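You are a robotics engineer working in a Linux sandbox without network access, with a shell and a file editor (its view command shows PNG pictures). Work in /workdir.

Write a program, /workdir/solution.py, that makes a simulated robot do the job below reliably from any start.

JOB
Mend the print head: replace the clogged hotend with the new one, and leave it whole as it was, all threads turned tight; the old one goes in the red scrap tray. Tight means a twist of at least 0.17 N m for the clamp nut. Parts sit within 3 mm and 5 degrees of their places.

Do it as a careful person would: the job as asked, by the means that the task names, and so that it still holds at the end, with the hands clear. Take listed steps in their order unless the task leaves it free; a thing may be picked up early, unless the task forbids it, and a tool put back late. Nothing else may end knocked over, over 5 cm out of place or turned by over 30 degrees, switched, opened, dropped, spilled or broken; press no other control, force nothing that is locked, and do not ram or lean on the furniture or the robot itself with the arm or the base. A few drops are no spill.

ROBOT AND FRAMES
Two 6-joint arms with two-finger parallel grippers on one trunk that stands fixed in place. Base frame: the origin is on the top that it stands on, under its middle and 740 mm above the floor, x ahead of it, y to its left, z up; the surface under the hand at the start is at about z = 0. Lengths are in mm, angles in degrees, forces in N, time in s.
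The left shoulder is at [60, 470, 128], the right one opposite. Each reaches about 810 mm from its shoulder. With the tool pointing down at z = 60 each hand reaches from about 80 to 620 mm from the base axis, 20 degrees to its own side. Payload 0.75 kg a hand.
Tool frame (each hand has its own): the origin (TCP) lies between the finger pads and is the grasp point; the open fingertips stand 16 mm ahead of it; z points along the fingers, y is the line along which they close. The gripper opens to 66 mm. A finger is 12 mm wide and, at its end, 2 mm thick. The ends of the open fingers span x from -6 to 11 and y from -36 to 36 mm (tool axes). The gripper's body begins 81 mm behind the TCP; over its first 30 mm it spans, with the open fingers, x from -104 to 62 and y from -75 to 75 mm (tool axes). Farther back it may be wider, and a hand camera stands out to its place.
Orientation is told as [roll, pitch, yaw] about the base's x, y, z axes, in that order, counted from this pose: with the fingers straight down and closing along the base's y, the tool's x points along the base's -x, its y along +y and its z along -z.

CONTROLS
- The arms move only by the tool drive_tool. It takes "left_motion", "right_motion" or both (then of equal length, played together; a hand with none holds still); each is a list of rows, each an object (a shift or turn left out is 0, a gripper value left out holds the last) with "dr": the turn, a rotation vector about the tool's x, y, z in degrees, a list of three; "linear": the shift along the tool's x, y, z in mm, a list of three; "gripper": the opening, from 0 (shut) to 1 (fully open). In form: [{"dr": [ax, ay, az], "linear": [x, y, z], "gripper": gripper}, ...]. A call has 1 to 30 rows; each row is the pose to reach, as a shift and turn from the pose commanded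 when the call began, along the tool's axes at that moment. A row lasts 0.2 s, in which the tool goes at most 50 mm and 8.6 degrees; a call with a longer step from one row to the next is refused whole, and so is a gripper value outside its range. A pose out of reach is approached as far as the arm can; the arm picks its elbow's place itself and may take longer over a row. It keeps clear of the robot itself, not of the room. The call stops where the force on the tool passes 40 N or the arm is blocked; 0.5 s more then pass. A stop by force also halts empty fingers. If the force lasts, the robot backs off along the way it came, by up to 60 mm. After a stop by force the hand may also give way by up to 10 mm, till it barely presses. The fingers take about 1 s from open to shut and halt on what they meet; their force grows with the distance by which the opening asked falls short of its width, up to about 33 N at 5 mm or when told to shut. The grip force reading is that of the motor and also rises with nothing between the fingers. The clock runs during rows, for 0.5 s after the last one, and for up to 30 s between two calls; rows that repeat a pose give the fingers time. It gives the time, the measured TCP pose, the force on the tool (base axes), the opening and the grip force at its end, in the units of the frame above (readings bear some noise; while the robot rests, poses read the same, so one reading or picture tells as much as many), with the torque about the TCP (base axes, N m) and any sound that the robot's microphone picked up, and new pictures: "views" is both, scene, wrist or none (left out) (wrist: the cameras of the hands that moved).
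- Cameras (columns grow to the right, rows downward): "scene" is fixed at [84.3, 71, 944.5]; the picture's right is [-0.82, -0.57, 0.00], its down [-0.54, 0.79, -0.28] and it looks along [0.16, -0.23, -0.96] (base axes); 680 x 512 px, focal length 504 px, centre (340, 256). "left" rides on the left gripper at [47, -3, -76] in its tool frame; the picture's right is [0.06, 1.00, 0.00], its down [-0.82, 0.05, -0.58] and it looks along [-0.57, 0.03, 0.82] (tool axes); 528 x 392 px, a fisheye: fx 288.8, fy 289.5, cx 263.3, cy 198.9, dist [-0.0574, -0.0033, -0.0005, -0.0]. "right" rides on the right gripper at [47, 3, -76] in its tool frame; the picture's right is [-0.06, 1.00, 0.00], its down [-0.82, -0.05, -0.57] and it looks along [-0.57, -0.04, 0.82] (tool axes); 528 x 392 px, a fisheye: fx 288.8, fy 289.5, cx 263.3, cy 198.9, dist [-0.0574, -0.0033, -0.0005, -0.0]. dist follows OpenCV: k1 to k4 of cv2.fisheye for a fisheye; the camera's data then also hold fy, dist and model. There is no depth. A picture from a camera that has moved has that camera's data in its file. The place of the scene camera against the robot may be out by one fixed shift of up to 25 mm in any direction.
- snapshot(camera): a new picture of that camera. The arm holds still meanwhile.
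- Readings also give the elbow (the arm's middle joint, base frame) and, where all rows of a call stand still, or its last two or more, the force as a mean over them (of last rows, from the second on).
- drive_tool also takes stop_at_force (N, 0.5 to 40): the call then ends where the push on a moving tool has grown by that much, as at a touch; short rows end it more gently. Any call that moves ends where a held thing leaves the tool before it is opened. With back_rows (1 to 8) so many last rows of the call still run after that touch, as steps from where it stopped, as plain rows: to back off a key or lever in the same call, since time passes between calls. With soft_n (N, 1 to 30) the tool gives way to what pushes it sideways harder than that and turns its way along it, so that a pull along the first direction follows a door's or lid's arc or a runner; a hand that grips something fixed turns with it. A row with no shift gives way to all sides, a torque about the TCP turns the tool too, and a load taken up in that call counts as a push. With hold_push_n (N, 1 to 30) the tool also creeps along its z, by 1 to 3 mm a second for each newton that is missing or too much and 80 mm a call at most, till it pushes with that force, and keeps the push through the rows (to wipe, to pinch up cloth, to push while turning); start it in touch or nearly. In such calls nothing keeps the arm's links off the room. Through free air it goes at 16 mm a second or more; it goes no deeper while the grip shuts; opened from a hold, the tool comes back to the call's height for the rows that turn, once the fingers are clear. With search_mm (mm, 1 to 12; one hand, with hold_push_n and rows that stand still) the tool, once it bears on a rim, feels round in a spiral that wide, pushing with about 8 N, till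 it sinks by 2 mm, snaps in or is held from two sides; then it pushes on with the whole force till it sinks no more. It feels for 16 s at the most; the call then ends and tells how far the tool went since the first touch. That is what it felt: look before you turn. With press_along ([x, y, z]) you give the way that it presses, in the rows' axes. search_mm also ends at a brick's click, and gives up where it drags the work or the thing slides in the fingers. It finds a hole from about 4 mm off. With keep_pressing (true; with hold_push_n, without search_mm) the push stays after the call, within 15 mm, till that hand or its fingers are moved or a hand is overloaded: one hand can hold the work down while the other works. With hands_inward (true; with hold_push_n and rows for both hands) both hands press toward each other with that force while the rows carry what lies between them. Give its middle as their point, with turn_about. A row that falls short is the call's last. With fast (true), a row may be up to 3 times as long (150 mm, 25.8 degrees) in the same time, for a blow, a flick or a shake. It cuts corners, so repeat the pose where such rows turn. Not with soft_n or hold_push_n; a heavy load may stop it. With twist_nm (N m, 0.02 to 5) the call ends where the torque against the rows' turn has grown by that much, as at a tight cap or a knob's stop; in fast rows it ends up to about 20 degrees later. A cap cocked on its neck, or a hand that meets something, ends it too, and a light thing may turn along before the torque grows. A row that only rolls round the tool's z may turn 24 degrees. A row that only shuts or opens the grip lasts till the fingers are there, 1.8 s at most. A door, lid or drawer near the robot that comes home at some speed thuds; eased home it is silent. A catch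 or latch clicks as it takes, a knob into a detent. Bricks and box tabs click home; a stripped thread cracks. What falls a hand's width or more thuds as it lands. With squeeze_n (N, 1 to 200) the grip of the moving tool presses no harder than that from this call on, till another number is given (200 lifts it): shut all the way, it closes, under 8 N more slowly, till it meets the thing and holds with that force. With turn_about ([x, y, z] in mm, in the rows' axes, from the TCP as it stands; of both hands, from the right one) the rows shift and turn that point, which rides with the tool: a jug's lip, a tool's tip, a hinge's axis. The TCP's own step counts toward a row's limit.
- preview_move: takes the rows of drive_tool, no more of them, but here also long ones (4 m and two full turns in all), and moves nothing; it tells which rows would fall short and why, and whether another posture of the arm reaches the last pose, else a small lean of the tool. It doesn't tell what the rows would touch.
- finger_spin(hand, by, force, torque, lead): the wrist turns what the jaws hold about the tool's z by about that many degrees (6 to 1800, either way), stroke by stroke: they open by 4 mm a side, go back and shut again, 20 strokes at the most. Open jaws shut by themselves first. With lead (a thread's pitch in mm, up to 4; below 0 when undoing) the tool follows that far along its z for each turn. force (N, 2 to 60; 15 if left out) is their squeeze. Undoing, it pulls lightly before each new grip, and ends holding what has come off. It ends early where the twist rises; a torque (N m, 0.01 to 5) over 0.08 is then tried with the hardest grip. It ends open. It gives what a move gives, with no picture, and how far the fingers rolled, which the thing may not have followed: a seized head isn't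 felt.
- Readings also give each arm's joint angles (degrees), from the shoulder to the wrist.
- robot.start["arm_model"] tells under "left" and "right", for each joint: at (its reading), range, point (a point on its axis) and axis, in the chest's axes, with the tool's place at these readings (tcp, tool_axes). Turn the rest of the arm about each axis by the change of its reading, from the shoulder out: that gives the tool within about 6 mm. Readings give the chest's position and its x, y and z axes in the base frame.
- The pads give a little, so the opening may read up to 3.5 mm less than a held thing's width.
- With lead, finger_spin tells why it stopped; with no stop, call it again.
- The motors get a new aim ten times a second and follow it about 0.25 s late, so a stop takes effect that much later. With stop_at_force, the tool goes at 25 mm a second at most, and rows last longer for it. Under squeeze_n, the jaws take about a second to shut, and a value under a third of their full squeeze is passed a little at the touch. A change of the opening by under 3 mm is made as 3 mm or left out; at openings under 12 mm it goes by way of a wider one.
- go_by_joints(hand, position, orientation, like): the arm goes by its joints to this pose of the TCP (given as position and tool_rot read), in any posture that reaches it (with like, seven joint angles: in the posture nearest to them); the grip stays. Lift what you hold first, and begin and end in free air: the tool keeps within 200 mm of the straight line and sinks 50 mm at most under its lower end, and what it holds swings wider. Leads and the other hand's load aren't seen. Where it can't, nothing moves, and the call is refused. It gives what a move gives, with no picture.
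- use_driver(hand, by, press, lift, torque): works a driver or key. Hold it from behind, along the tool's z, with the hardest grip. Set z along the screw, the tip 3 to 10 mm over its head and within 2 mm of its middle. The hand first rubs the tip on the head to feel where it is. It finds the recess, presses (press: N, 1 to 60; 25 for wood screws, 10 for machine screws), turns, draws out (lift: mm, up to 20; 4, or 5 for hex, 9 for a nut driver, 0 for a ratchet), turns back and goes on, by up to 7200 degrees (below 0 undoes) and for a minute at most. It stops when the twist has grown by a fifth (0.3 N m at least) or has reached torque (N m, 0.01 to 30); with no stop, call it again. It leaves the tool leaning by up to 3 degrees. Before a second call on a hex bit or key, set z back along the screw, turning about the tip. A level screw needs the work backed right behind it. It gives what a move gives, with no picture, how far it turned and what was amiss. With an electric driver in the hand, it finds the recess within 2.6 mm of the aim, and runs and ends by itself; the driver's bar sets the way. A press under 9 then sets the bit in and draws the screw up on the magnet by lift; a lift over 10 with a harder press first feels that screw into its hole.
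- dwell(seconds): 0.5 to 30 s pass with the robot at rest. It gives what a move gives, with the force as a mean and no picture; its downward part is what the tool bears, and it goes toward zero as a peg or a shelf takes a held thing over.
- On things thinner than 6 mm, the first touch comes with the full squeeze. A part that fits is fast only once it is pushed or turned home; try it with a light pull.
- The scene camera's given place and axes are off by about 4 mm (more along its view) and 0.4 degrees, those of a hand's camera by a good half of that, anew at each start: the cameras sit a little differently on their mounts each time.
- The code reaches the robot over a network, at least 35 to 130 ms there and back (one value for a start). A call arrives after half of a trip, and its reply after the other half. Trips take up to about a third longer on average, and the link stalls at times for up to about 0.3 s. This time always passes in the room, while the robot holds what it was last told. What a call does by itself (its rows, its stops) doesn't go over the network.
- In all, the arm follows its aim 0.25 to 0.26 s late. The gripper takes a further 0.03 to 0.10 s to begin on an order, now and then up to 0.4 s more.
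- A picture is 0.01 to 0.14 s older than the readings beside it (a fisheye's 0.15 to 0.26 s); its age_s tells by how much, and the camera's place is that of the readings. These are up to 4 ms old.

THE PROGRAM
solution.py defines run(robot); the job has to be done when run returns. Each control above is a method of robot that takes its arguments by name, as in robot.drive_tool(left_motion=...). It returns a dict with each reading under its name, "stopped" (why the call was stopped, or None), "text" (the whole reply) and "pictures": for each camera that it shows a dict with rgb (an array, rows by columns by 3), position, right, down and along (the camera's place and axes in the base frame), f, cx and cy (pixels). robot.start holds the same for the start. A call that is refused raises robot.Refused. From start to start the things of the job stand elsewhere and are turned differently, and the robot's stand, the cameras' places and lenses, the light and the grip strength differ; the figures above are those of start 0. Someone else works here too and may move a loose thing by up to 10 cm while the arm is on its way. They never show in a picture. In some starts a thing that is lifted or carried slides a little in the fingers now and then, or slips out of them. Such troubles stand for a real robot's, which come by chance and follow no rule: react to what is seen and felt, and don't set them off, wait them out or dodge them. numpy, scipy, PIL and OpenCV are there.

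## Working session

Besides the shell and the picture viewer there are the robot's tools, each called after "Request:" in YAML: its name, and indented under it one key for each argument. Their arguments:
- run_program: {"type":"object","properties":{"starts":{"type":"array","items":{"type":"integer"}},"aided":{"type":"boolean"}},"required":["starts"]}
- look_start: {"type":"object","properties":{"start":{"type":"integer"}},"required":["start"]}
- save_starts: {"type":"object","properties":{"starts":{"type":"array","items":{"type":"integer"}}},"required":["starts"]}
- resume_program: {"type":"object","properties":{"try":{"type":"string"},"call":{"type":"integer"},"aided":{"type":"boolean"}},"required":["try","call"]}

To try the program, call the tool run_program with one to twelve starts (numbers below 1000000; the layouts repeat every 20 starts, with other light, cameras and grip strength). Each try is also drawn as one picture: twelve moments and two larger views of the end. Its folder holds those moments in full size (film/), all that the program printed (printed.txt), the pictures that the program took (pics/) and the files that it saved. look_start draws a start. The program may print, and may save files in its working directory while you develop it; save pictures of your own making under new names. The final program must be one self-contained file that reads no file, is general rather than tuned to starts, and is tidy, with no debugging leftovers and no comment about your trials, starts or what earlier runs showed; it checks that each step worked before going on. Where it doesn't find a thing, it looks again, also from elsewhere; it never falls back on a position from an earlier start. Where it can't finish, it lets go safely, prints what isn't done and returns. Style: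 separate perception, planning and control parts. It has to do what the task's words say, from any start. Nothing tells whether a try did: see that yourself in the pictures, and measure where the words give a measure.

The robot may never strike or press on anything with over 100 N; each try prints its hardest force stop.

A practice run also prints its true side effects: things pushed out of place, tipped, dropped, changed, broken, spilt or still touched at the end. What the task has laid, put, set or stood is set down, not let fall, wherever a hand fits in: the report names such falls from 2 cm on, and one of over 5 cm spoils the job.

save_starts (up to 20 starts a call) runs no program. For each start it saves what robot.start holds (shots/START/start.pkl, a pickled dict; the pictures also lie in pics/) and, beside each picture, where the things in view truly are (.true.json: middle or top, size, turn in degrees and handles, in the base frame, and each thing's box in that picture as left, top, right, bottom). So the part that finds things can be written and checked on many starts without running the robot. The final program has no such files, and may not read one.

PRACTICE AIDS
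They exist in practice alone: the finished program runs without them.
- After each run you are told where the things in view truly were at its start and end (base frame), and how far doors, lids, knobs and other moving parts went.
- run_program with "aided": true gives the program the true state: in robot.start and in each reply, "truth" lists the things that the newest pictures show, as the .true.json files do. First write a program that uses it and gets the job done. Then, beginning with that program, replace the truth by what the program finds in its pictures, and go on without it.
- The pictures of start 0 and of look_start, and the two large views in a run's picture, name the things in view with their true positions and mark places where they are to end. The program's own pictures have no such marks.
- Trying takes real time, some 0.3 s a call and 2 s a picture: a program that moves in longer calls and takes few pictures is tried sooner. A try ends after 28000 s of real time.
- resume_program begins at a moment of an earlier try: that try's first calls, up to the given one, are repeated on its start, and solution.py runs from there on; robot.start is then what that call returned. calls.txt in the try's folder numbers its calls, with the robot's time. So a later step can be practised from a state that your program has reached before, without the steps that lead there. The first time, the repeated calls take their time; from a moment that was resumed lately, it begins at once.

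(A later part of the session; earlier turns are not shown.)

```bash
cd /workdir && wc -l src/*.py && cat src/a_geometry.py src/b_shapes.py src/c_materials.py src/c_parts.py
```

```text
  102 src/a_geometry.py
   94 src/b_shapes.py
   28 src/c_materials.py
  138 src/c_parts.py
  207 src/d_vision.py
  214 src/e_finding.py
  311 src/f_planning.py
  305 src/g_control.py
  372 src/h_job.py
 1771 total
"""Replace a print head's clogged hotend.

The right hand takes off shroud, nut and clamp, lays the old hotend in the scrap tray, and builds the
head up again round the new one. The left hand holds the carriage down while the shroud is pulled and
fetches what the right cannot reach. Every pose comes from fitting the things' shapes to the pictures.
"""

from contextlib import suppress
from dataclasses import dataclass, replace
from functools import lru_cache
from itertools import islice, product

import cv2
import numpy as np
from scipy.ndimage import gaussian_filter1d
from scipy.spatial.transform import Rotation

# =============================================================================
# Geometry: poses are 4 x 4 matrices, lengths in mm, angles in degrees
# =============================================================================

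FINGERS_DOWN = np.diag([-1.0, 1.0, -1.0, 1.0])


def shift(x=0.0, y=0.0, z=0.0):
    pose = np.eye(4)
    pose[:3, 3] = x, y, z
    return pose


def turn(x=0.0, y=0.0, z=0.0):
    """The pose that turns by this rotation vector."""
    pose = np.eye(4)
    pose[:3, :3] = cv2.Rodrigues(np.radians([x, y, z]).astype(float))[0]
    return pose


def inverse(pose):
    back = np.eye(4)
    back[:3, :3] = pose[:3, :3].T
    back[:3, 3] = -pose[:3, :3].T @ pose[:3, 3]
    return back


def carry(pose, points):
    return np.asarray(points, float) @ pose[:3, :3].T + pose[:3, 3]


def turn_of(pose):
    return Rotation.from_matrix(pose[:3, :3]).as_rotvec(degrees=True)


def to_vector(pose):
    return np.r_[pose[:3, 3], turn_of(pose)]


def to_pose(vector):
    return shift(*vector[:3]) @ turn(*vector[3:])


def norm(vector):
    return np.linalg.norm(vector, axis=-1)


def unit(vector):
    vector = np.asarray(vector, float)
    return vector / np.maximum(norm(vector), 1e-12)[..., None]


def wrap(angle, period=360.0):
    return (angle + period / 2) % period - period / 2


def heading(vector):
    return np.degrees(np.arctan2(vector[1], vector[0]))


def angle_between(a, b):
    return np.degrees(np.arccos(np.clip(unit(a) @ unit(b), -1, 1)))


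def gap(a, b):
    """Distance and angle between two poses."""
    between = to_vector(inverse(a) @ b)
    return norm(between[:3]), norm(between[3:])


def difference(a, b):
    """The shift and turn, along and about the outer axes, that lead from pose b to pose a."""
    return np.r_[a[:3, 3] - b[:3, 3], turn_of(a @ inverse(b))]


def at_level(pose, z):
    return shift(z=z - pose[2, 3]) @ pose


def tilt_of(pose):
    return angle_between(pose[:3, 2], (0, 0, 1))


def within(points, x, y):
    return (points[..., 0] > x[0]) & (points[..., 0] < x[1]) & (points[..., 1] > y[0]) & (points[..., 1] < y[1])

# =============================================================================
# Shapes: every thing is drawn as a few convex solids
# =============================================================================


class Solid:
    """A convex solid between two matching polygons."""

    def __init__(self, material, foot, top, smooth=False, outlined=True):
        foot, top = np.asarray(foot, float), np.asarray(top, float)
        self.material, self.smooth, self.outlined = material, smooth, outlined
        self.corners = np.vstack([foot, top])
        self.middle = self.corners.mean(0)
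        self.radius = norm(self.corners - self.middle).max()
        foot_next, top_next = np.roll(foot, -1, 0), np.roll(top, -1, 0)
        normals = unit(np.vstack([np.cross(top_next - foot, top - foot_next),
                                  np.cross(foot, foot_next).sum(0), np.cross(top, top_next).sum(0)]))
        anchors = np.vstack([(foot + foot_next + top + top_next) / 4, foot.mean(0), top.mean(0)])
        self.normals = normals * np.sign(((anchors - self.middle) * normals).sum(1))[:, None]
        self.offsets = (self.normals * anchors).sum(1)
        n = len(foot)
        side = np.arange(n)
        self.starts = np.vstack([foot, top, foot])
        self.ends = np.vstack([foot_next, top_next, top])
        self.faces = np.c_[np.r_[side, side, side], np.r_[[n] * n, [n + 1] * n, np.roll(side, 1)]]
        self.sharp = np.r_[[True] * (2 * n), [not smooth] * n]
        rings = [ring[::4] if smooth else np.vstack([ring, (ring + np.roll(ring, 1, 0)) / 2]) for ring in (foot, top)]
        self.skin = np.linspace(*rings, 6).reshape(-1, 3)

    def moved(self, pose):
        return Solid(self.material, *np.split(carry(pose, self.corners), 2), self.smooth, self.outlined)

    def hit(self, origin, rays):
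        """How far each ray goes till it enters the solid, and by which face."""
        rate = rays @ self.normals.T
        rate[np.abs(rate) < 1e-9] = 1e-9
        reach = (self.offsets - self.normals @ origin) / rate
        entries = np.where(rate < 0, reach, -np.inf)
        entry = entries.max(1)
        leave = np.where(rate > 0, reach, np.inf).min(1)
        return np.where((entry < leave) & (entry > 0), entry, np.inf), entries.argmax(1)


def slab(material, outline, z, **style):
    return Solid(material, *[[(x, y, level) for x, y in outline] for level in z], **style)


def box(material, x, y, z, cut=0.0, **style):
    """A box; its upright edges may be cut off."""
    (x0, x1), (y0, y1) = x, y
    if not cut:
        return slab(material, [(x0, y0), (x1, y0), (x1, y1), (x0, y1)], z, **style)
    return slab(material, [(x0, y0 + cut), (x0 + cut, y0), (x1 - cut, y0), (x1, y0 + cut),
                           (x1, y1 - cut), (x1 - cut, y1), (x0 + cut, y1), (x0, y1 - cut)], z, **style)


def circle(radius, sides=32):
    angles = np.arange(sides) * 2 * np.pi / sides
    return radius * np.c_[np.cos(angles), np.sin(angles)]


def post(material, middle, radius, z, **style):
    """An upright cylinder, or with two radii a cone."""
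    ends = [[(x, y, level) for x, y in circle(r) + middle] for r, level in zip(np.broadcast_to(radius, 2), z)]
    return Solid(material, *ends, smooth=True, **style)


def rod(material, radius, x, **style):
    """A cylinder or cone along x."""
    ends = [[(place, y, z) for y, z in circle(r)] for r, place in zip(np.broadcast_to(radius, 2), x)]
    return Solid(material, *ends, smooth=True, **style)


class Shape:
    """Solids, with points sampled along their edges; the details only show from close by."""

    def __init__(self, solids, spacing=1.5, details=()):
        self.solids = solids
        self.detailed = Shape(solids + details, spacing) if details else self
        self.corners = np.vstack([solid.corners for solid in solids])
        self.skin = np.vstack([solid.skin for solid in solids])
        columns = []
        for index, solid in enumerate(solids):
            if not solid.outlined:
                continue
            spans = solid.ends - solid.starts
            counts = np.clip(np.round(norm(spans) / spacing), 1, 90).astype(int)
            edge = np.repeat(np.arange(len(counts)), counts)
            part = np.concatenate([(np.arange(count) + 0.5) / count for count in counts])
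            weight = np.minimum(norm(spans) / counts / spacing, 1.0)
            columns.append((solid.starts[edge] + part[:, None] * spans[edge], unit(spans)[edge],
                            solid.normals[solid.faces[edge]], solid.sharp[edge], weight[edge]))
        self.points, self.tangents, self.sides, self.sharp, self.weights = map(np.concatenate, zip(*columns))


# =============================================================================
# The things of the job
# =============================================================================

# Each material: its tint (see tint_of) under sheen and at its deepest, the spread about that
# stretch of tints, and the least and the most of its brightest channel.
MATERIALS = {
    "anything": (0.00, 0.00, 0.01, 0.00, 1.50, 1, 400),
    "wood": (0.11, -0.23, 0.19, -0.36, 0.09, 25, 300),
    "mat": (-0.25, -0.15, -0.50, -0.21, 0.09, 8, 200),
    "label": (0.04, -0.12, 0.05, -0.16, 0.07, 60, 300),
    "grey": (-0.02, 0.03, 0.04, -0.07, 0.11, 10, 220),
    "steel": (0.00, 0.00, 0.06, -0.12, 0.20, 10, 300),
    "white": (0.00, -0.02, 0.02, -0.07, 0.08, 70, 300),
    "black": (0.00, 0.00, 0.06, -0.10, 0.16, 1, 90),
    "shadow": (0.00, 0.00, 0.20, -0.25, 0.20, 1, 30),
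    "finger": (0.00, 0.00, 0.08, -0.12, 0.18, 1, 75),
    "burnt": (0.05, -0.03, 0.16, -0.12, 0.18, 1, 100),
    "teal": (-0.32, 0.00, -0.95, 0.08, 0.12, 8, 220),
    "yellow": (0.14, -0.58, 0.19, -1.35, 0.13, 18, 300),
    "orange": (0.44, -0.28, 0.74, -0.80, 0.16, 15, 300),
    "bore": (0.20, -0.10, 0.70, -0.60, 0.22, 1, 60),
    "red": (0.65, -0.06, 1.25, -0.22, 0.19, 15, 300),
    "brass": (0.15, -0.40, 0.28, -0.90, 0.22, 8, 300),
    "blue": (-0.18, 0.36, -0.65, 0.64, 0.15, 12, 300),
}

# The work frame rides on the kit: its origin lies on the table under the middle of the clamp,
# and its x runs along the hotend, toward the motor.
BOARD_TOP = 9.3
BOARD_X, BOARD_Y = (-79.8, 140.0), (-300.0, 300.0)
TRAY_FLOOR = 3.5
THREAD_END = 51.0
THREAD_PITCH = 1.0
MOTOR_TOP = (19.0, 3.0, 39.3)


def cradle(y):
    return [box("grey", (-44.6, -34.6), (y - 5.8, y + 5.8), (BOARD_TOP, 15.5)),
            box("grey", (-26.6, -8.8), (y - 8.7, y + 8.7), (BOARD_TOP, 13.5)),
            box("grey", (-26.6, -8.8), (y + 8.7, y + 13.8), (BOARD_TOP, 16.5)),
            box("grey", (-26.6, -8.8), (y - 13.8, y - 8.7), (BOARD_TOP, 16.5))]


def hotend(block, nozzle):
    return Shape([box(block, (-8.1, 8.1), (-8.1, 8.1), (-25.65, -14.6)).moved(turn(y=90)),
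                  rod(nozzle, (0.7, 3.2), (-32, -29), outlined=False), rod(nozzle, 3.6, (-29, -25.65)),
                  rod("steel", 11, (-10.33, 15.5)), rod("steel", 5, (15.5, 18), outlined=False),
                  rod("steel", 8.12, (18, 22.17)), rod("steel", 6.1, (22.17, 28.43)), rod("steel", 8.12, (28.43, 32.1))],
                 spacing=1.0, details=[rod("shadow", 11.02, (x, x + 1.23)) for x in -8.84 + 2.708 * np.arange(9)])


@lru_cache(maxsize=64)
def fingers(opening):
    """Both fingers, in the tool's frame."""
    solids = []
    for side in (-1, 1):
        def section(x, y, z):
            return [(x[i], side * (opening / 2 + y[j]), z) for i, j in ((0, 0), (1, 0), (1, 1), (0, 1))]
        tip, knuckle = section((-1.16, 8.55), (-0.08, 2.28), 16), section((-30, 32), (6, 29), -50)
        solids += [Solid("finger", tip, section((-21.35, 19.94), (5.61, 26.7), -40)),
                   Solid("finger", section((-21, 23), (5, 29), -37), knuckle, outlined=False),
                   Solid("finger", knuckle, section((-30, 27), (6, 29), -75), outlined=False)]
    return Shape(solids, spacing=1.0)


GRIPPER_BODY = Shape([
    box("finger", (-24, 24), (-75, 75), (-105, -73)),
    box("finger", (20, 62), (-10, 10), (-100, -73)),
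    box("finger", (-106, -30), (-27, 27), (-145, -95)),
    box("finger", (-32, 32), (-32, 32), (-235, -100)),
], spacing=15)
CARRIAGE = Shape([
    box("teal", (-52, 63), (-34, 34), (9, 15.4)),
    box("steel", (20, 62), (-21, 21), (15.3, 23.1), cut=3.9),
    box("black", (20.1, 61.9), (-20.9, 20.9), (23.1, 31.8), cut=3.9, outlined=False),
    box("steel", (20, 62), (-21, 21), (31.8, 39.2), cut=3.9),
    box("teal", (11, 20), (-12, 12), (15.3, 39.3)),
    *[post("teal", (0, y), 7, (15.3, 31)) for y in (-18, 18)],
    *[box("teal", (-2.6, 2.5), y, (15.3, top)) for y, top in (((-12, -6.2), 31), ((-6.2, 6.2), 25), ((6.2, 12), 31))],
    *[box("teal", (-34.1, -28.3), y, (15.3, top)) for y, top in (((-14, -11.3), 31), ((-11.3, 11.3), 20), ((11.3, 14), 31))],
    post("steel", (0, -18), 2.94, (31, 50.8)),
    post("steel", (0, 18), 2.88, (31, 41.1)),
    *[post("steel", (-31, y), 2.26, (15.3, 22.8)) for y in (-22.45, 22.45)],
])
FIXTURES = Shape([
    box("grey", (-59, 70.5), (-40.4, 40.4), (BOARD_TOP, 15.1)),
    box("black", (-52.7, 64.7), (-34.7, 34.7), (9, 15.12), outlined=False),
    *cradle(125), *cradle(200), *CARRIAGE.solids,
])
PLANK = box("wood", BOARD_X, BOARD_Y, (0, BOARD_TOP))
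GROUND = Shape([PLANK, box("grey", (-900, 900), (-900, 900), (-50, 0))], spacing=100)
BEHIND_BOARD = Shape([Solid("label", *[[(x, -600, z), (x, 600, z), (600, 600, z), (600, -600, z)]
                                       for x, z in ((160, 0), (270, 270))])], spacing=100)
CAMERA_POLE = Shape([post("grey", (0, 0), 50, (0, 90)), post("grey", (0, 0), 30, (90, 900))], spacing=100)


@dataclass(eq=False)
class Part:
    """A loose thing."""

    name: str
    shape: Shape
    colour: str               # the material that it is spotted by
    patch: float              # how many square mm of that show, roughly
    twins: list               # the turns that leave it looking the same
    stances: list             # the turns in which it can lie on a flat top
    seat: np.ndarray = None   # its pose in the print head
    entry: float = 0.0        # how far over its seat it can first meet the head
    grips: list = None        # the tool's poses on it that suit the print head, the best first
    loose_grips: list = None  # those that serve to move it or to turn it over


def turns(axis, step, span=360):
    return [turn(**{axis: angle}) for angle in range(0, span, step)]


def grips(pinch, pad, leans, rolls=(0,), yaws=(0,)):
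    """Tool poses with the point pad of the tool on the point pinch of a part.

    The tool leans toward its camera, which then sees under what it holds.
    """
    return [shift(*pinch) @ turn(z=yaw) @ turn(x=roll) @ turn(y=-lean) @ FINGERS_DOWN @ inverse(shift(*pad))
            for lean, roll, yaw in product(leans, rolls, yaws)]


ALL_ROUND = range(0, 360, 15)
HOTEND_ROLLS = sorted(range(-24, 25, 4), key=abs)

KIT = Part("repair kit", Shape([PLANK, box("label", (-76, -62), (-50, 50), (8, BOARD_TOP + 0.2)), *FIXTURES.solids]),
           "teal", 3500, [np.eye(4)], [np.eye(4)])
TRAY = Part("scrap tray", Shape([
    box("red", (-53, 53), (-63, 63), (0, TRAY_FLOOR), cut=3),
    *[box("red", x, (-62, 62), (1, 21.7)) for x in ((-55, -52), (52, 55))],
    *[box("red", (-52, 52), y, (1, 21.7)) for y in ((-65, -62), (62, 65))],
], spacing=3.0), "red", 14000, turns("z", 180), [np.eye(4)])
SHROUD = Part("fan shroud", Shape([
    box("yellow", (-15.9, 15.9), (-27.9, 27.9), (30.2, 32.95)),
    *[box("yellow", (-15.9, 15.9), y, (0, 30.2)) for y in ((-27.9, -26.1), (26.1, 27.9))],
    *[post("yellow", (0, y), 6.15, (0.1, 30.2)) for y in (-22, 22)],
    box("black", (-14.95, 14.95), (-14.95, 14.95), (32.95, 42.95), cut=1.5),
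    post("white", (0, 0), 5.85, (35, 42.97)),
], spacing=1.0), "yellow", 1300, turns("z", 180), turns("y", 90, 270) + [turn(x=90)],
    seat=shift(-31, 0, 15.3), entry=8.5,
    grips=grips((1, 0, 26), (3, 0, 8), (20,)), loose_grips=grips((0, 0, 20), (3, 0, 10), ALL_ROUND, yaws=(0, 90)))
NUT = Part("clamp nut", Shape([
    *[slab("red", circle(12.07, 6), (4.3, 14), smooth=True).moved(turn(z=angle)) for angle in (15, 45)],
    post("brass", (0, 0), 4.88, (0, 14.02)),
    post("bore", (0, 0), 3.42, (-0.02, 14.04)),
], spacing=1.0), "red", 500, turns("z", 30), turns("y", 90, 270),
    seat=shift(0, -18, 45), entry=7.5,
    grips=grips((0, 0, 7), (0, 0, 12), (0,)), loose_grips=grips((0, 0, 9), (3, 0, 12), ALL_ROUND))
CLAMP = Part("hotend clamp", Shape([
    box("orange", (-2.6, 2.6), (-11.5, 11.5), (7, 14.15)),
    *[box("orange", (-2.6, 2.6), y, (0.5, 7)) for y in ((-12, -6.5), (6.5, 12))],
    *[post("orange", (0, y), 7.05, (0.6, 13.75)) for y in (-17.95, 17.95)],
    *[post("bore", (0, y), 3.22, (0.3, 13.8)) for y in (-17.95, 17.95)],
], spacing=1.0), "orange", 550, turns("z", 180), turns("y", 90, 270),
    seat=shift(0, 0, 31), entry=21.5,
    grips=grips((0, 0, 8), (3, 0, 12), (15,)), loose_grips=grips((0, 0, 7), (3, 0, 13), ALL_ROUND))
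OLD, NEW = (Part(name, hotend(block, nozzle), block, 280, turns("x", 90), turns("x", 30, 90),
                 seat=shift(-25.1, 0, 31), entry=6.5, grips=grips((5, 0, 0), (3, 0, 11), (15, 5), HOTEND_ROLLS),
                 loose_grips=grips((2, 0, 0), (3, 0, 11), (0, 15, -15, 30, -30), HOTEND_ROLLS, (0, 180)))
            for name, block, nozzle in (("clogged hotend", "burnt", "burnt"), ("new hotend", "blue", "brass")))
```

```bash
cd /workdir && cat src/d_vision.py src/e_finding.py
```

```text
# =============================================================================
# Perception: pictures, colours, and fitting shapes to edges
# =============================================================================

MATERIAL_NAMES = list(MATERIALS)
MATERIAL_TABLE = np.array(list(MATERIALS.values()), float)
ANYTHING = MATERIAL_NAMES.index("anything")


def tint_of(rgb):
    """Red against green, blue against green, and brightness, all as logarithms."""
    logs = np.log(np.maximum(rgb, 0) + 10.0)
    return np.stack([logs[..., 0] - logs[..., 1], logs[..., 2] - logs[..., 1], logs.max(-1)], -1)


def likeness(rgb, material):
    """How well colours go with materials (0 to 1), whatever shade lies on them."""
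    table, tint = MATERIAL_TABLE[material], tint_of(rgb)
    from_pale, stretch = tint[..., :2] - table[..., :2], table[..., 2:4] - table[..., :2]
    depth = np.clip((from_pale * stretch).sum(-1) / (stretch ** 2).sum(-1), 0, 1)
    shade = tint[..., 2] - np.clip(tint[..., 2], np.log(table[..., 5] + 10), np.log(table[..., 6] + 10))
    off = (norm(from_pale - depth[..., None] * stretch) / table[..., 4]) ** 2 + (shade / 0.35) ** 2
    return 1 / (1 + off / 3) ** 2


class View:
    """One picture, with its lens and the pose of its camera."""

    def __init__(self, picture, balance=(1.0, 1.0, 1.0)):
        self.rgb = picture["rgb"].astype(np.float32) * np.float32(balance)
        self.focal = np.array([picture["f"], picture.get("fy", picture["f"])])
        self.centre = np.array([picture["cx"], picture["cy"]])
        self.dist = picture.get("dist") if picture.get("model") == "fisheye" else None
        self.told = shift(*picture["position"])
        axes = np.c_[picture["right"], picture["down"], picture["along"]]
        self.told[:3, :3] = Rotation.from_matrix(axes).as_matrix()
        self.pose = self.told.copy()
        self.clear = np.ones(self.rgb.shape[:2], bool)

    def _stretch(self, angle):
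        return 1 + sum(k * angle ** (2 * i + 2) for i, k in enumerate(self.dist))

    def project(self, local):
        """Pixels of points given in the camera's frame."""
        if self.dist is None:
            return local[..., :2] / np.maximum(local[..., 2:], 1e-6) * self.focal + self.centre
        radius = np.maximum(norm(local[..., :2]), 1e-9)
        angle = np.arctan2(radius, local[..., 2])
        return local[..., :2] * (angle * self._stretch(angle) / radius)[..., None] * self.focal + self.centre

    def rays(self, pixels):
        """Unit rays of pixels, in the camera's frame."""
        flat = (np.asarray(pixels, float) - self.centre) / self.focal
        if self.dist is None:
            return unit(np.concatenate([flat, np.ones_like(flat[..., :1])], -1))
        radius = angle = np.maximum(norm(flat), 1e-9)
        for _ in range(7):
            angle = radius / self._stretch(angle)
        return np.concatenate([flat * (np.sin(angle) / radius)[..., None], np.cos(angle)[..., None]], -1)

    def pixels(self, points):
        return self.project(carry(inverse(self.pose), points))

    def at_height(self, pixels, z):
        """Where the rays of pixels meet the level z."""
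        rays = self.rays(pixels) @ self.pose[:3, :3].T
        return self.pose[:3, 3] + rays * (z - self.pose[2, 3]) / np.minimum(rays[..., 2:], -1e-3)

    def shows(self, pixels, margin=4):
        rows, columns = self.clear.shape
        u, v = pixels[..., 0], pixels[..., 1]
        inside = (u > margin) & (u < columns - 1 - margin) & (v > margin) & (v < rows - 1 - margin)
        if self.dist is not None:
            inside &= norm((pixels - self.centre) / self.focal) < 0.92
        return inside & self.clear[np.clip(v, 0, rows - 1).astype(int), np.clip(u, 0, columns - 1).astype(int)]

    def mask_out(self, shape, pose):
        """Leave aside the pixels that this shape covers."""
        covered = np.zeros(self.clear.shape, np.uint8)
        for solid in shape.solids:
            points = np.linspace(solid.corners[:, None], solid.corners[None], 7).reshape(-1, 3)
            outline = cv2.convexHull(self.pixels(carry(pose, points)).round().astype(np.int32))
            cv2.fillConvexPoly(covered, outline, 1)
        self.clear &= cv2.dilate(covered, np.ones((5, 5), np.uint8)) == 0

    def colours(self, pixels):
        grid = pixels.reshape(len(pixels), -1, 2).astype(np.float32)
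        found = cv2.remap(self.rgb, grid, None, cv2.INTER_LINEAR, borderMode=cv2.BORDER_REPLICATE)
        return found.reshape(pixels.shape[:-1] + (3,))

    def cast(self, pixels, things):
        """Distance, material and normal of what each pixel should show of things, as (shape, pose)."""
        rays = self.rays(pixels)
        distance = np.full(len(rays), np.inf)
        material, normal = np.full(len(rays), ANYTHING), np.zeros((len(rays), 3))
        for shape, pose in things:
            camera = inverse(pose) @ self.pose
            origin, local = camera[:3, 3], rays @ camera[:3, :3].T
            for solid in shape.solids:
                toward = solid.middle - origin
                near = np.flatnonzero(toward @ toward - (local @ toward) ** 2 < solid.radius ** 2)
                if len(near):
                    reach, entered = solid.hit(origin, local[near])
                    nearer = reach < distance[near]
                    near = near[nearer]
                    distance[near], normal[near] = reach[nearer], solid.normals[entered[nearer]] @ pose[:3, :3].T
                    material[near] = MATERIAL_NAMES.index(solid.material)
        return distance, material, normal


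class Edges:
    """A shape's visible edge points in one view, each with the picture's edges that it may belong to."""

    STEP = 0.5

    def __init__(self, view, shape, pose, others, reach):
        self.view = view
        local = inverse(view.pose) @ pose
        if reach <= 3 and view.focal[0] / norm(local[:3, 3]) > 1.7:
            shape = shape.detailed
        facing = np.einsum("nij,nj->ni", shape.sides, inverse(local)[:3, 3] - shape.points) > 0
        index = np.flatnonzero((facing[:, 0] != facing[:, 1]) | (shape.sharp & facing[:, 0]))
        points = carry(local, shape.points[index])
        pixels = view.project(points)
        keep = view.shows(pixels) & (points[:, 2] > 5)
        index, points, pixels = index[keep], points[keep], pixels[keep]
        things = [(shape, pose)] + list(others)
        keep = view.cast(pixels, things)[0] > norm(points) - 0.6
        index, points, pixels = index[keep], points[keep], pixels[keep]
        along = view.project(points + 0.1 * shape.tangents[index] @ local[:3, :3].T) - pixels
        self.index, self.points, self.pixels = index, shape.points[index], pixels
        self.across = unit(along) @ np.array([[0.0, 1.0], [-1.0, 0.0]])
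        if not len(index):
            self.weights, self.places, self.merits = np.zeros(0), np.zeros((0, 1)), np.zeros((0, 1))
            return
        beside = pixels + np.array([-2.2, -0.5, 0.5, 2.2])[:, None, None] * self.across
        _, material, normal = (np.split(found, 4) for found in view.cast(beside.reshape(-1, 2), things))
        alone = np.where((material[0] == material[1]) & (material[2] == material[3]), 1.0, 0.25)
        distinct = np.where(material[1] != material[2], 1.0, np.where(norm(normal[1] - normal[2]) > 0.5, 0.3, 0.02))
        self.weights = shape.weights[index] * np.minimum(norm(along) * 5, 1.0) * alone * distinct
        self._search(unit(along), material[1], material[2], reach)

    def _search(self, along, before, after, reach):
        """Find the steps in colour across each edge point and rate them."""
        steps = np.arange(-reach - 3, reach + 3.01, self.STEP)
        lines = (self.pixels[:, None, None] + steps[:, None, None] * self.across[:, None, None]
                 + np.array([-1.5, -0.5, 0.5, 1.5])[:, None] * along[:, None, None])
        profile = self.view.colours(lines).mean(2)
        smooth = gaussian_filter1d(profile, 1.0, axis=1)
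        slope = norm(gaussian_filter1d(profile, 1.2, axis=1, order=1))
        left, middle, right = slope[:, 3:-5], slope[:, 4:-4], slope[:, 5:-3]
        peak = (middle > left) & (middle >= right)
        places = steps[4:-4] + self.STEP * np.clip((right - left) / (4 * middle - 2 * left - 2 * right + 1e-6), -1, 1)
        contrast = middle / np.sqrt(smooth[:, 4:-4].mean(-1) + 25)
        match = likeness(smooth[:, :-8], before[:, None]) * likeness(smooth[:, 8:], after[:, None])
        merits = peak * contrast ** 2 / (contrast ** 2 + 0.3 ** 2) * (0.03 + 0.97 * np.sqrt(match))
        merits *= self.view.shows(lines[:, 4:-4, 1], 1)
        best = np.argsort(-merits, 1)[:, :5]
        self.places, self.merits = np.take_along_axis(places, best, 1), np.take_along_axis(merits, best, 1)

    def moved(self, pose):
        """How far each point lies across its edge from where it was sampled, with the shape at this pose."""
        return ((self.view.pixels(carry(pose, self.points)) - self.pixels) * self.across).sum(1)

    def pulls(self, moved, blur):
        """Each point's distance to its likeliest edge, and how much that counts."""
        misses = self.places - moved[:, None]
        votes = self.merits / (1 + (misses / blur) ** 2) ** 2
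        best = np.arange(len(votes)), votes.argmax(1)
        return misses[best], votes[best] * self.weights


class Fit:
    """The pose at which a shape's edges lie best on those of the views.

    slack is how far the pose may be from the guess, along and about the axes of the pivot.
    score is the share of the expected edges that were found, support their number, and
    spread the covariance that is left along and about the pivot's axes.
    """

    def __init__(self, views, shape, guess, slack, others=(), reaches=(10, 4), pivot=None, start=None):
        pivot = guess if pivot is None else pivot
        mount = inverse(pivot) @ guess
        prior = np.diag(1 / np.square(np.asarray(slack, float)))
        state = np.zeros(6) if start is None else to_vector(inverse(pivot) @ start @ inverse(mount))

        def posed(vector):
            return pivot @ to_pose(vector) @ mount

        def moved(vector):
            return [edges.moved(posed(vector)) for edges in self.edges]

        for reach in reaches:
            self.edges = [Edges(view, shape, posed(state), others, reach) for view in views]
            rates = np.stack([np.concatenate(moved(state + 0.01 * axis)) for axis in np.eye(6)], 1) / 0.01
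            for blur in np.geomspace(reach, 1.5, 8):
                pulls = [edges.pulls(offsets, blur) for edges, offsets in zip(self.edges, moved(state))]
                misses, votes = map(np.concatenate, zip(*pulls))
                weighted = rates.T * votes / blur ** 2
                sureness = weighted @ rates + prior
                state = state + np.linalg.solve(sureness, weighted @ misses - prior @ state)
        self.pose, self.state, self.misses, self.votes = posed(state), state, misses, votes
        self.support = votes.sum()
        self.score = self.support / (sum(edges.weights.sum() for edges in self.edges) + 3)
        self.spread = np.linalg.inv(sureness)



# =============================================================================
# Perception: finding the things
# =============================================================================

BENCH_X, BENCH_Y = (-320.0, 165.0), (-400.0, 400.0)
BACKGROUNDS = ("wood", "mat", "grey")
CONVINCING = 0.18


def colour_balance(rgb):
    """Gains for red, green and blue that make the greys in a picture grey, and then the wood like wood."""
    colours = rgb[::2, ::2].reshape(-1, 3).astype(float)
    colours = colours[(colours.min(1) > 20) & (colours.max(1) > 50) & (colours.max(1) < 250)]
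    gains = np.ones(3)
    for colour, spread in (((100, 100, 100), 0.3), ((149, 124, 87), 0.2)):
        ratios = colours * gains / np.array(colour)
        ratios = ratios / ratios[:, 1:2]
        alike = ratios[norm(np.log(ratios)) < spread]
        if len(alike) > 1000:
            gains = gains / np.median(alike, 0)
    return gains


def coloured(view, material):
    """Which pixels show this material rather than the bench."""
    rgb = cv2.GaussianBlur(view.rgb, (0, 0), 0.8)
    like, *rivals = (likeness(rgb, MATERIAL_NAMES.index(name)) for name in (material, *BACKGROUNDS))
    return (like > 0.4) & (like >= np.max(rivals, 0)) & view.clear


def patches(view, part, others):
    """The middle pixels of patches on the bench that have the part's colour and about its size."""
    mask = coloured(view, part.colour)
    pixels = np.argwhere(mask)[:, ::-1]
    points = view.at_height(pixels, 20)
    keep = view.shows(pixels) & ((part.name == KIT.name) | within(points, BENCH_X, BENCH_Y))
    keep[keep] = view.cast(pixels[keep], others)[1] != MATERIAL_NAMES.index(part.colour)
    if not keep.any():
        return []
    mask[mask] = keep
    pixels, sizes = pixels[keep], norm(points[keep] - view.pose[:3, 3]) / view.focal[0]
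    bridge = 1 + int(0.35 * np.sqrt(part.patch) / np.median(sizes))
    labels = cv2.connectedComponents(cv2.dilate(mask.astype(np.uint8), np.ones((bridge, bridge), np.uint8)))[1][mask]
    oddness = np.abs(np.log(np.bincount(labels, sizes ** 2) / part.patch + 1e-9))
    return [pixels[labels == label].mean(0) for label in np.argsort(oddness)[:4] if oddness[label] < 1.6]


def rendering(view, shape, pose, others):
    """Sample pixels that should show the shape, and the material of each."""
    corners = np.clip(view.pixels(carry(pose, shape.points[::3])), 0, view.clear.shape[::-1])
    count = 90 if PLANK in shape.solids else 28
    pixels = np.stack(np.meshgrid(*np.linspace(corners.min(0), corners.max(0), count).T), -1).reshape(-1, 2)
    pixels = pixels[view.shows(pixels)]
    distance, material, _ = view.cast(pixels, [(shape, pose)])
    seen = np.isfinite(distance)
    seen[seen] = view.cast(pixels[seen], others)[0] > distance[seen] - 1
    return pixels[seen], material[seen]


def colour_match(view, shape, pose, others):
    """How well the picture has the shape's colours where it should, each material counting alike (0 to 1)."""
    pixels, materials = rendering(view, shape, pose, others)
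    if len(pixels) < 20:
        return 0.0
    weights = 1 / (np.bincount(materials)[materials] + 0.1 * len(pixels))
    return np.average(likeness(view.colours(pixels), materials), weights=weights)


def rated_fit(view, shape, guess, slack, others, reaches=(10, 5, 3), **options):
    """A fit, with a merit that rates edges and colours together."""
    fit = Fit([view], shape, guess, slack, others, reaches, **options)
    fit.merit = fit.score * colour_match(view, shape, fit.pose, others)
    return fit


def best(fits):
    """The best of these fits if it is convincing, else None."""
    fits = [fit for fit in fits if fit]
    dbg("      merits", np.array([fit.merit for fit in fits]))  #DEV
    return max((fit for fit in fits if fit.merit > CONVINCING), key=lambda fit: fit.merit, default=None)


def fit_near(view, part, guess, slack, others, pivot=None):
    """Fit a part that should be within a few times slack of the guess."""
    pivot = guess if pivot is None else pivot
    nudges = [np.zeros(6)] + [sign * axis * slack for axis in np.eye(6) for sign in (-1, 1)
                              if axis @ slack >= axis @ (3, 3, 3, 8, 8, 8)]
    starts = [pivot @ to_pose(nudge) @ inverse(pivot) @ guess for nudge in nudges]
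    return best(rated_fit(view, part.shape, guess, slack, others, pivot=pivot, start=start) for start in starts)


def laid(part, stance, x, y, yaw=0.0):
    """The part's pose when it lies on the board or the table."""
    level = BOARD_TOP if part.name != KIT.name and within(np.array([x, y]), BOARD_X, BOARD_Y) else 0.0
    return shift(x, y, level - carry(stance, part.shape.corners)[:, 2].min()) @ turn(z=yaw) @ stance


def aimed(view, part, pose, pixel, others):
    """The pose, shifted on the level till the part's colour would be centred on the pixel."""
    pixels, materials = rendering(view, part.shape, pose, others)
    marked = pixels[materials == MATERIAL_NAMES.index(part.colour)]
    if not len(marked):
        return pose
    wanted, drawn = view.at_height(np.array([pixel, marked.mean(0)]), 20)
    return shift(*(wanted - drawn)) @ pose


def share_in_view(view, shape, pose, others=()):
    """How much of the shape is in the picture and not hidden by other things."""
    points = carry(pose, shape.skin)
    pixels = view.pixels(points)
    return np.mean(view.shows(pixels) & (view.cast(pixels, others)[0] > norm(points - view.pose[:3, 3]) - 8))


def fit_at_patch(view, part, pixel, others):
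    """Fit a part that lies in any stance and heading where this pixel looks."""
    x, y, _ = view.at_height(pixel, 20)
    poses = [aimed(view, part, laid(part, stance, x, y, yaw), pixel, others)
             for stance in part.stances for yaw in ALL_ROUND]
    poses.sort(key=lambda pose: -colour_match(view, part.shape, pose, others))
    slack = (6, 6, 4, 6, 6, 10) if part.grips else (12, 12, 12, 0.6, 0.6, 10)
    fits = [rated_fit(view, part.shape, pose, slack, others) for pose in poses[:10]]
    return best(fit for fit in fits if share_in_view(view, part.shape, fit.pose, others) > 0.45)


def search(view, part, others):
    """The best fit of the part at any patch of its colour."""
    return best(fit_at_patch(view, part, pixel, others) for pixel in patches(view, part, others))


def fit_kit(view, tool, others):
    """Fit the kit in a hand's picture, about the tool; search more widely where that comes out poor."""
    fit = rated_fit(view, KIT.shape, np.eye(4), (2, 2, 2, 1, 1, 1), others, (8, 3), pivot=tool)
    if fit.merit > 0.33 and norm(fit.state) < 2.5:
        return fit
    starts = [view.pose @ turn(x, y) @ inverse(view.pose) for x, y in product((0, -4, 4), repeat=2)]
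    return best(rated_fit(view, KIT.shape, np.eye(4), (8, 8, 8, 4, 4, 4), others, (24, 12, 6, 3), pivot=tool, start=start)
                for start in starts + [fit.pose])


def fit_mount(views, mount):
    """The camera's true pose on the tool, from views of the fingers by their opening; None if these disagree."""
    found = []
    for opening, view in views.items():
        view.pose = mount
        fits = [Fit([view], fingers(opening), np.eye(4), (2, 2, 2, 0.2, 0.2, 0.2), (), (10, 5, 2), mount, shift(x, y))
                for x, y in product((0, -3, 3), repeat=2)]
        found.append(max(fits, key=lambda fit: fit.score))
        dbg("mount", opening, found[-1].score, found[-1].state)  #DEV
    states = np.array([fit.state for fit in found])
    if min(fit.score for fit in found) < 0.35 or np.ptp(states, axis=0).max() > 1.5:
        return None
    return mount @ inverse(to_pose(states.mean(0)))


def is_bare(view, part, pose, others):
    """Whether only wood shows where the part is to stand."""
    footprint = cv2.convexHull(carry(pose, part.shape.corners)[:, :2].astype(np.float32))[:, 0]
    patch = Shape([slab("wood", cv2.boxPoints(cv2.minAreaRect(footprint)), (BOARD_TOP, BOARD_TOP + 1))])
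    pixels, materials = rendering(view, patch, np.eye(4), others)
    return len(pixels) < 20 or np.mean(likeness(view.colours(pixels), materials) < 0.15) < 0.15


def nearest_twin(part, pose, like):
    """Of the poses in which the part looks the same, the one turned least from like."""
    return min((pose @ twin for twin in part.twins), key=lambda twin: gap(twin, like)[1])


def seat_for(part, pose):
    """The part's seat, turned as little from this pose as the part allows."""
    return part.seat @ turn(z=heading(pose[:3, 0])) if part is NUT else nearest_twin(part, part.seat, pose)


def is_mounted(part, pose):
    """Whether a part with this pose is in its seat or on the pins that lead there."""
    off = difference(pose, seat_for(part, pose))
    return norm(off[:2]) < 5 and -5 < off[2] < part.entry + 1 and norm(off[3:]) < 20


class Bench:
    """Where the things are, as far as known; what a hand holds is not listed."""

    def __init__(self):
        self.poses = {KIT: np.eye(4), **{part: part.seat for part in (SHROUD, NUT, CLAMP, OLD)}}
        self.fastened = set()

    def things(self, *but):
        return [(part.shape, pose) for part, pose in self.poses.items() if part not in but]

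    def whereabouts(self, part):
        """One of "head", "tray" and "bench", or None where the part's place is not known."""
        if part not in self.poses:
            return None
        middle = carry(self.poses[part], part.shape.corners).mean(0)
        if within(middle, (-55, 65), (-38, 38)):
            return "head"
        if TRAY in self.poses and within(carry(inverse(self.poses[TRAY]), middle), (-45, 45), (-55, 55)):
            return "tray"
        return "bench"

    def is_home(self, part):
        """Whether the part sits in its seat, and is fast there if it can be; a hotend stays free to roll."""
        off = difference(self.poses[part], seat_for(part, self.poses[part]))
        if part in (NUT, SHROUD):
            return norm(off[:3]) < 2.5 and part in self.fastened
        return norm(off[:3]) < 2.2 and norm(off[4:]) < 4 and abs(off[3]) < (15 if part is NEW else 4)

    def kit_as_built(self):
        """The kit together with the parts that are on the print head."""
        solids = [solid.moved(pose) for part, pose in self.poses.items() for solid in part.shape.solids
                  if part is KIT or self.whereabouts(part) == "head"]
        return replace(KIT, shape=Shape(solids))
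```

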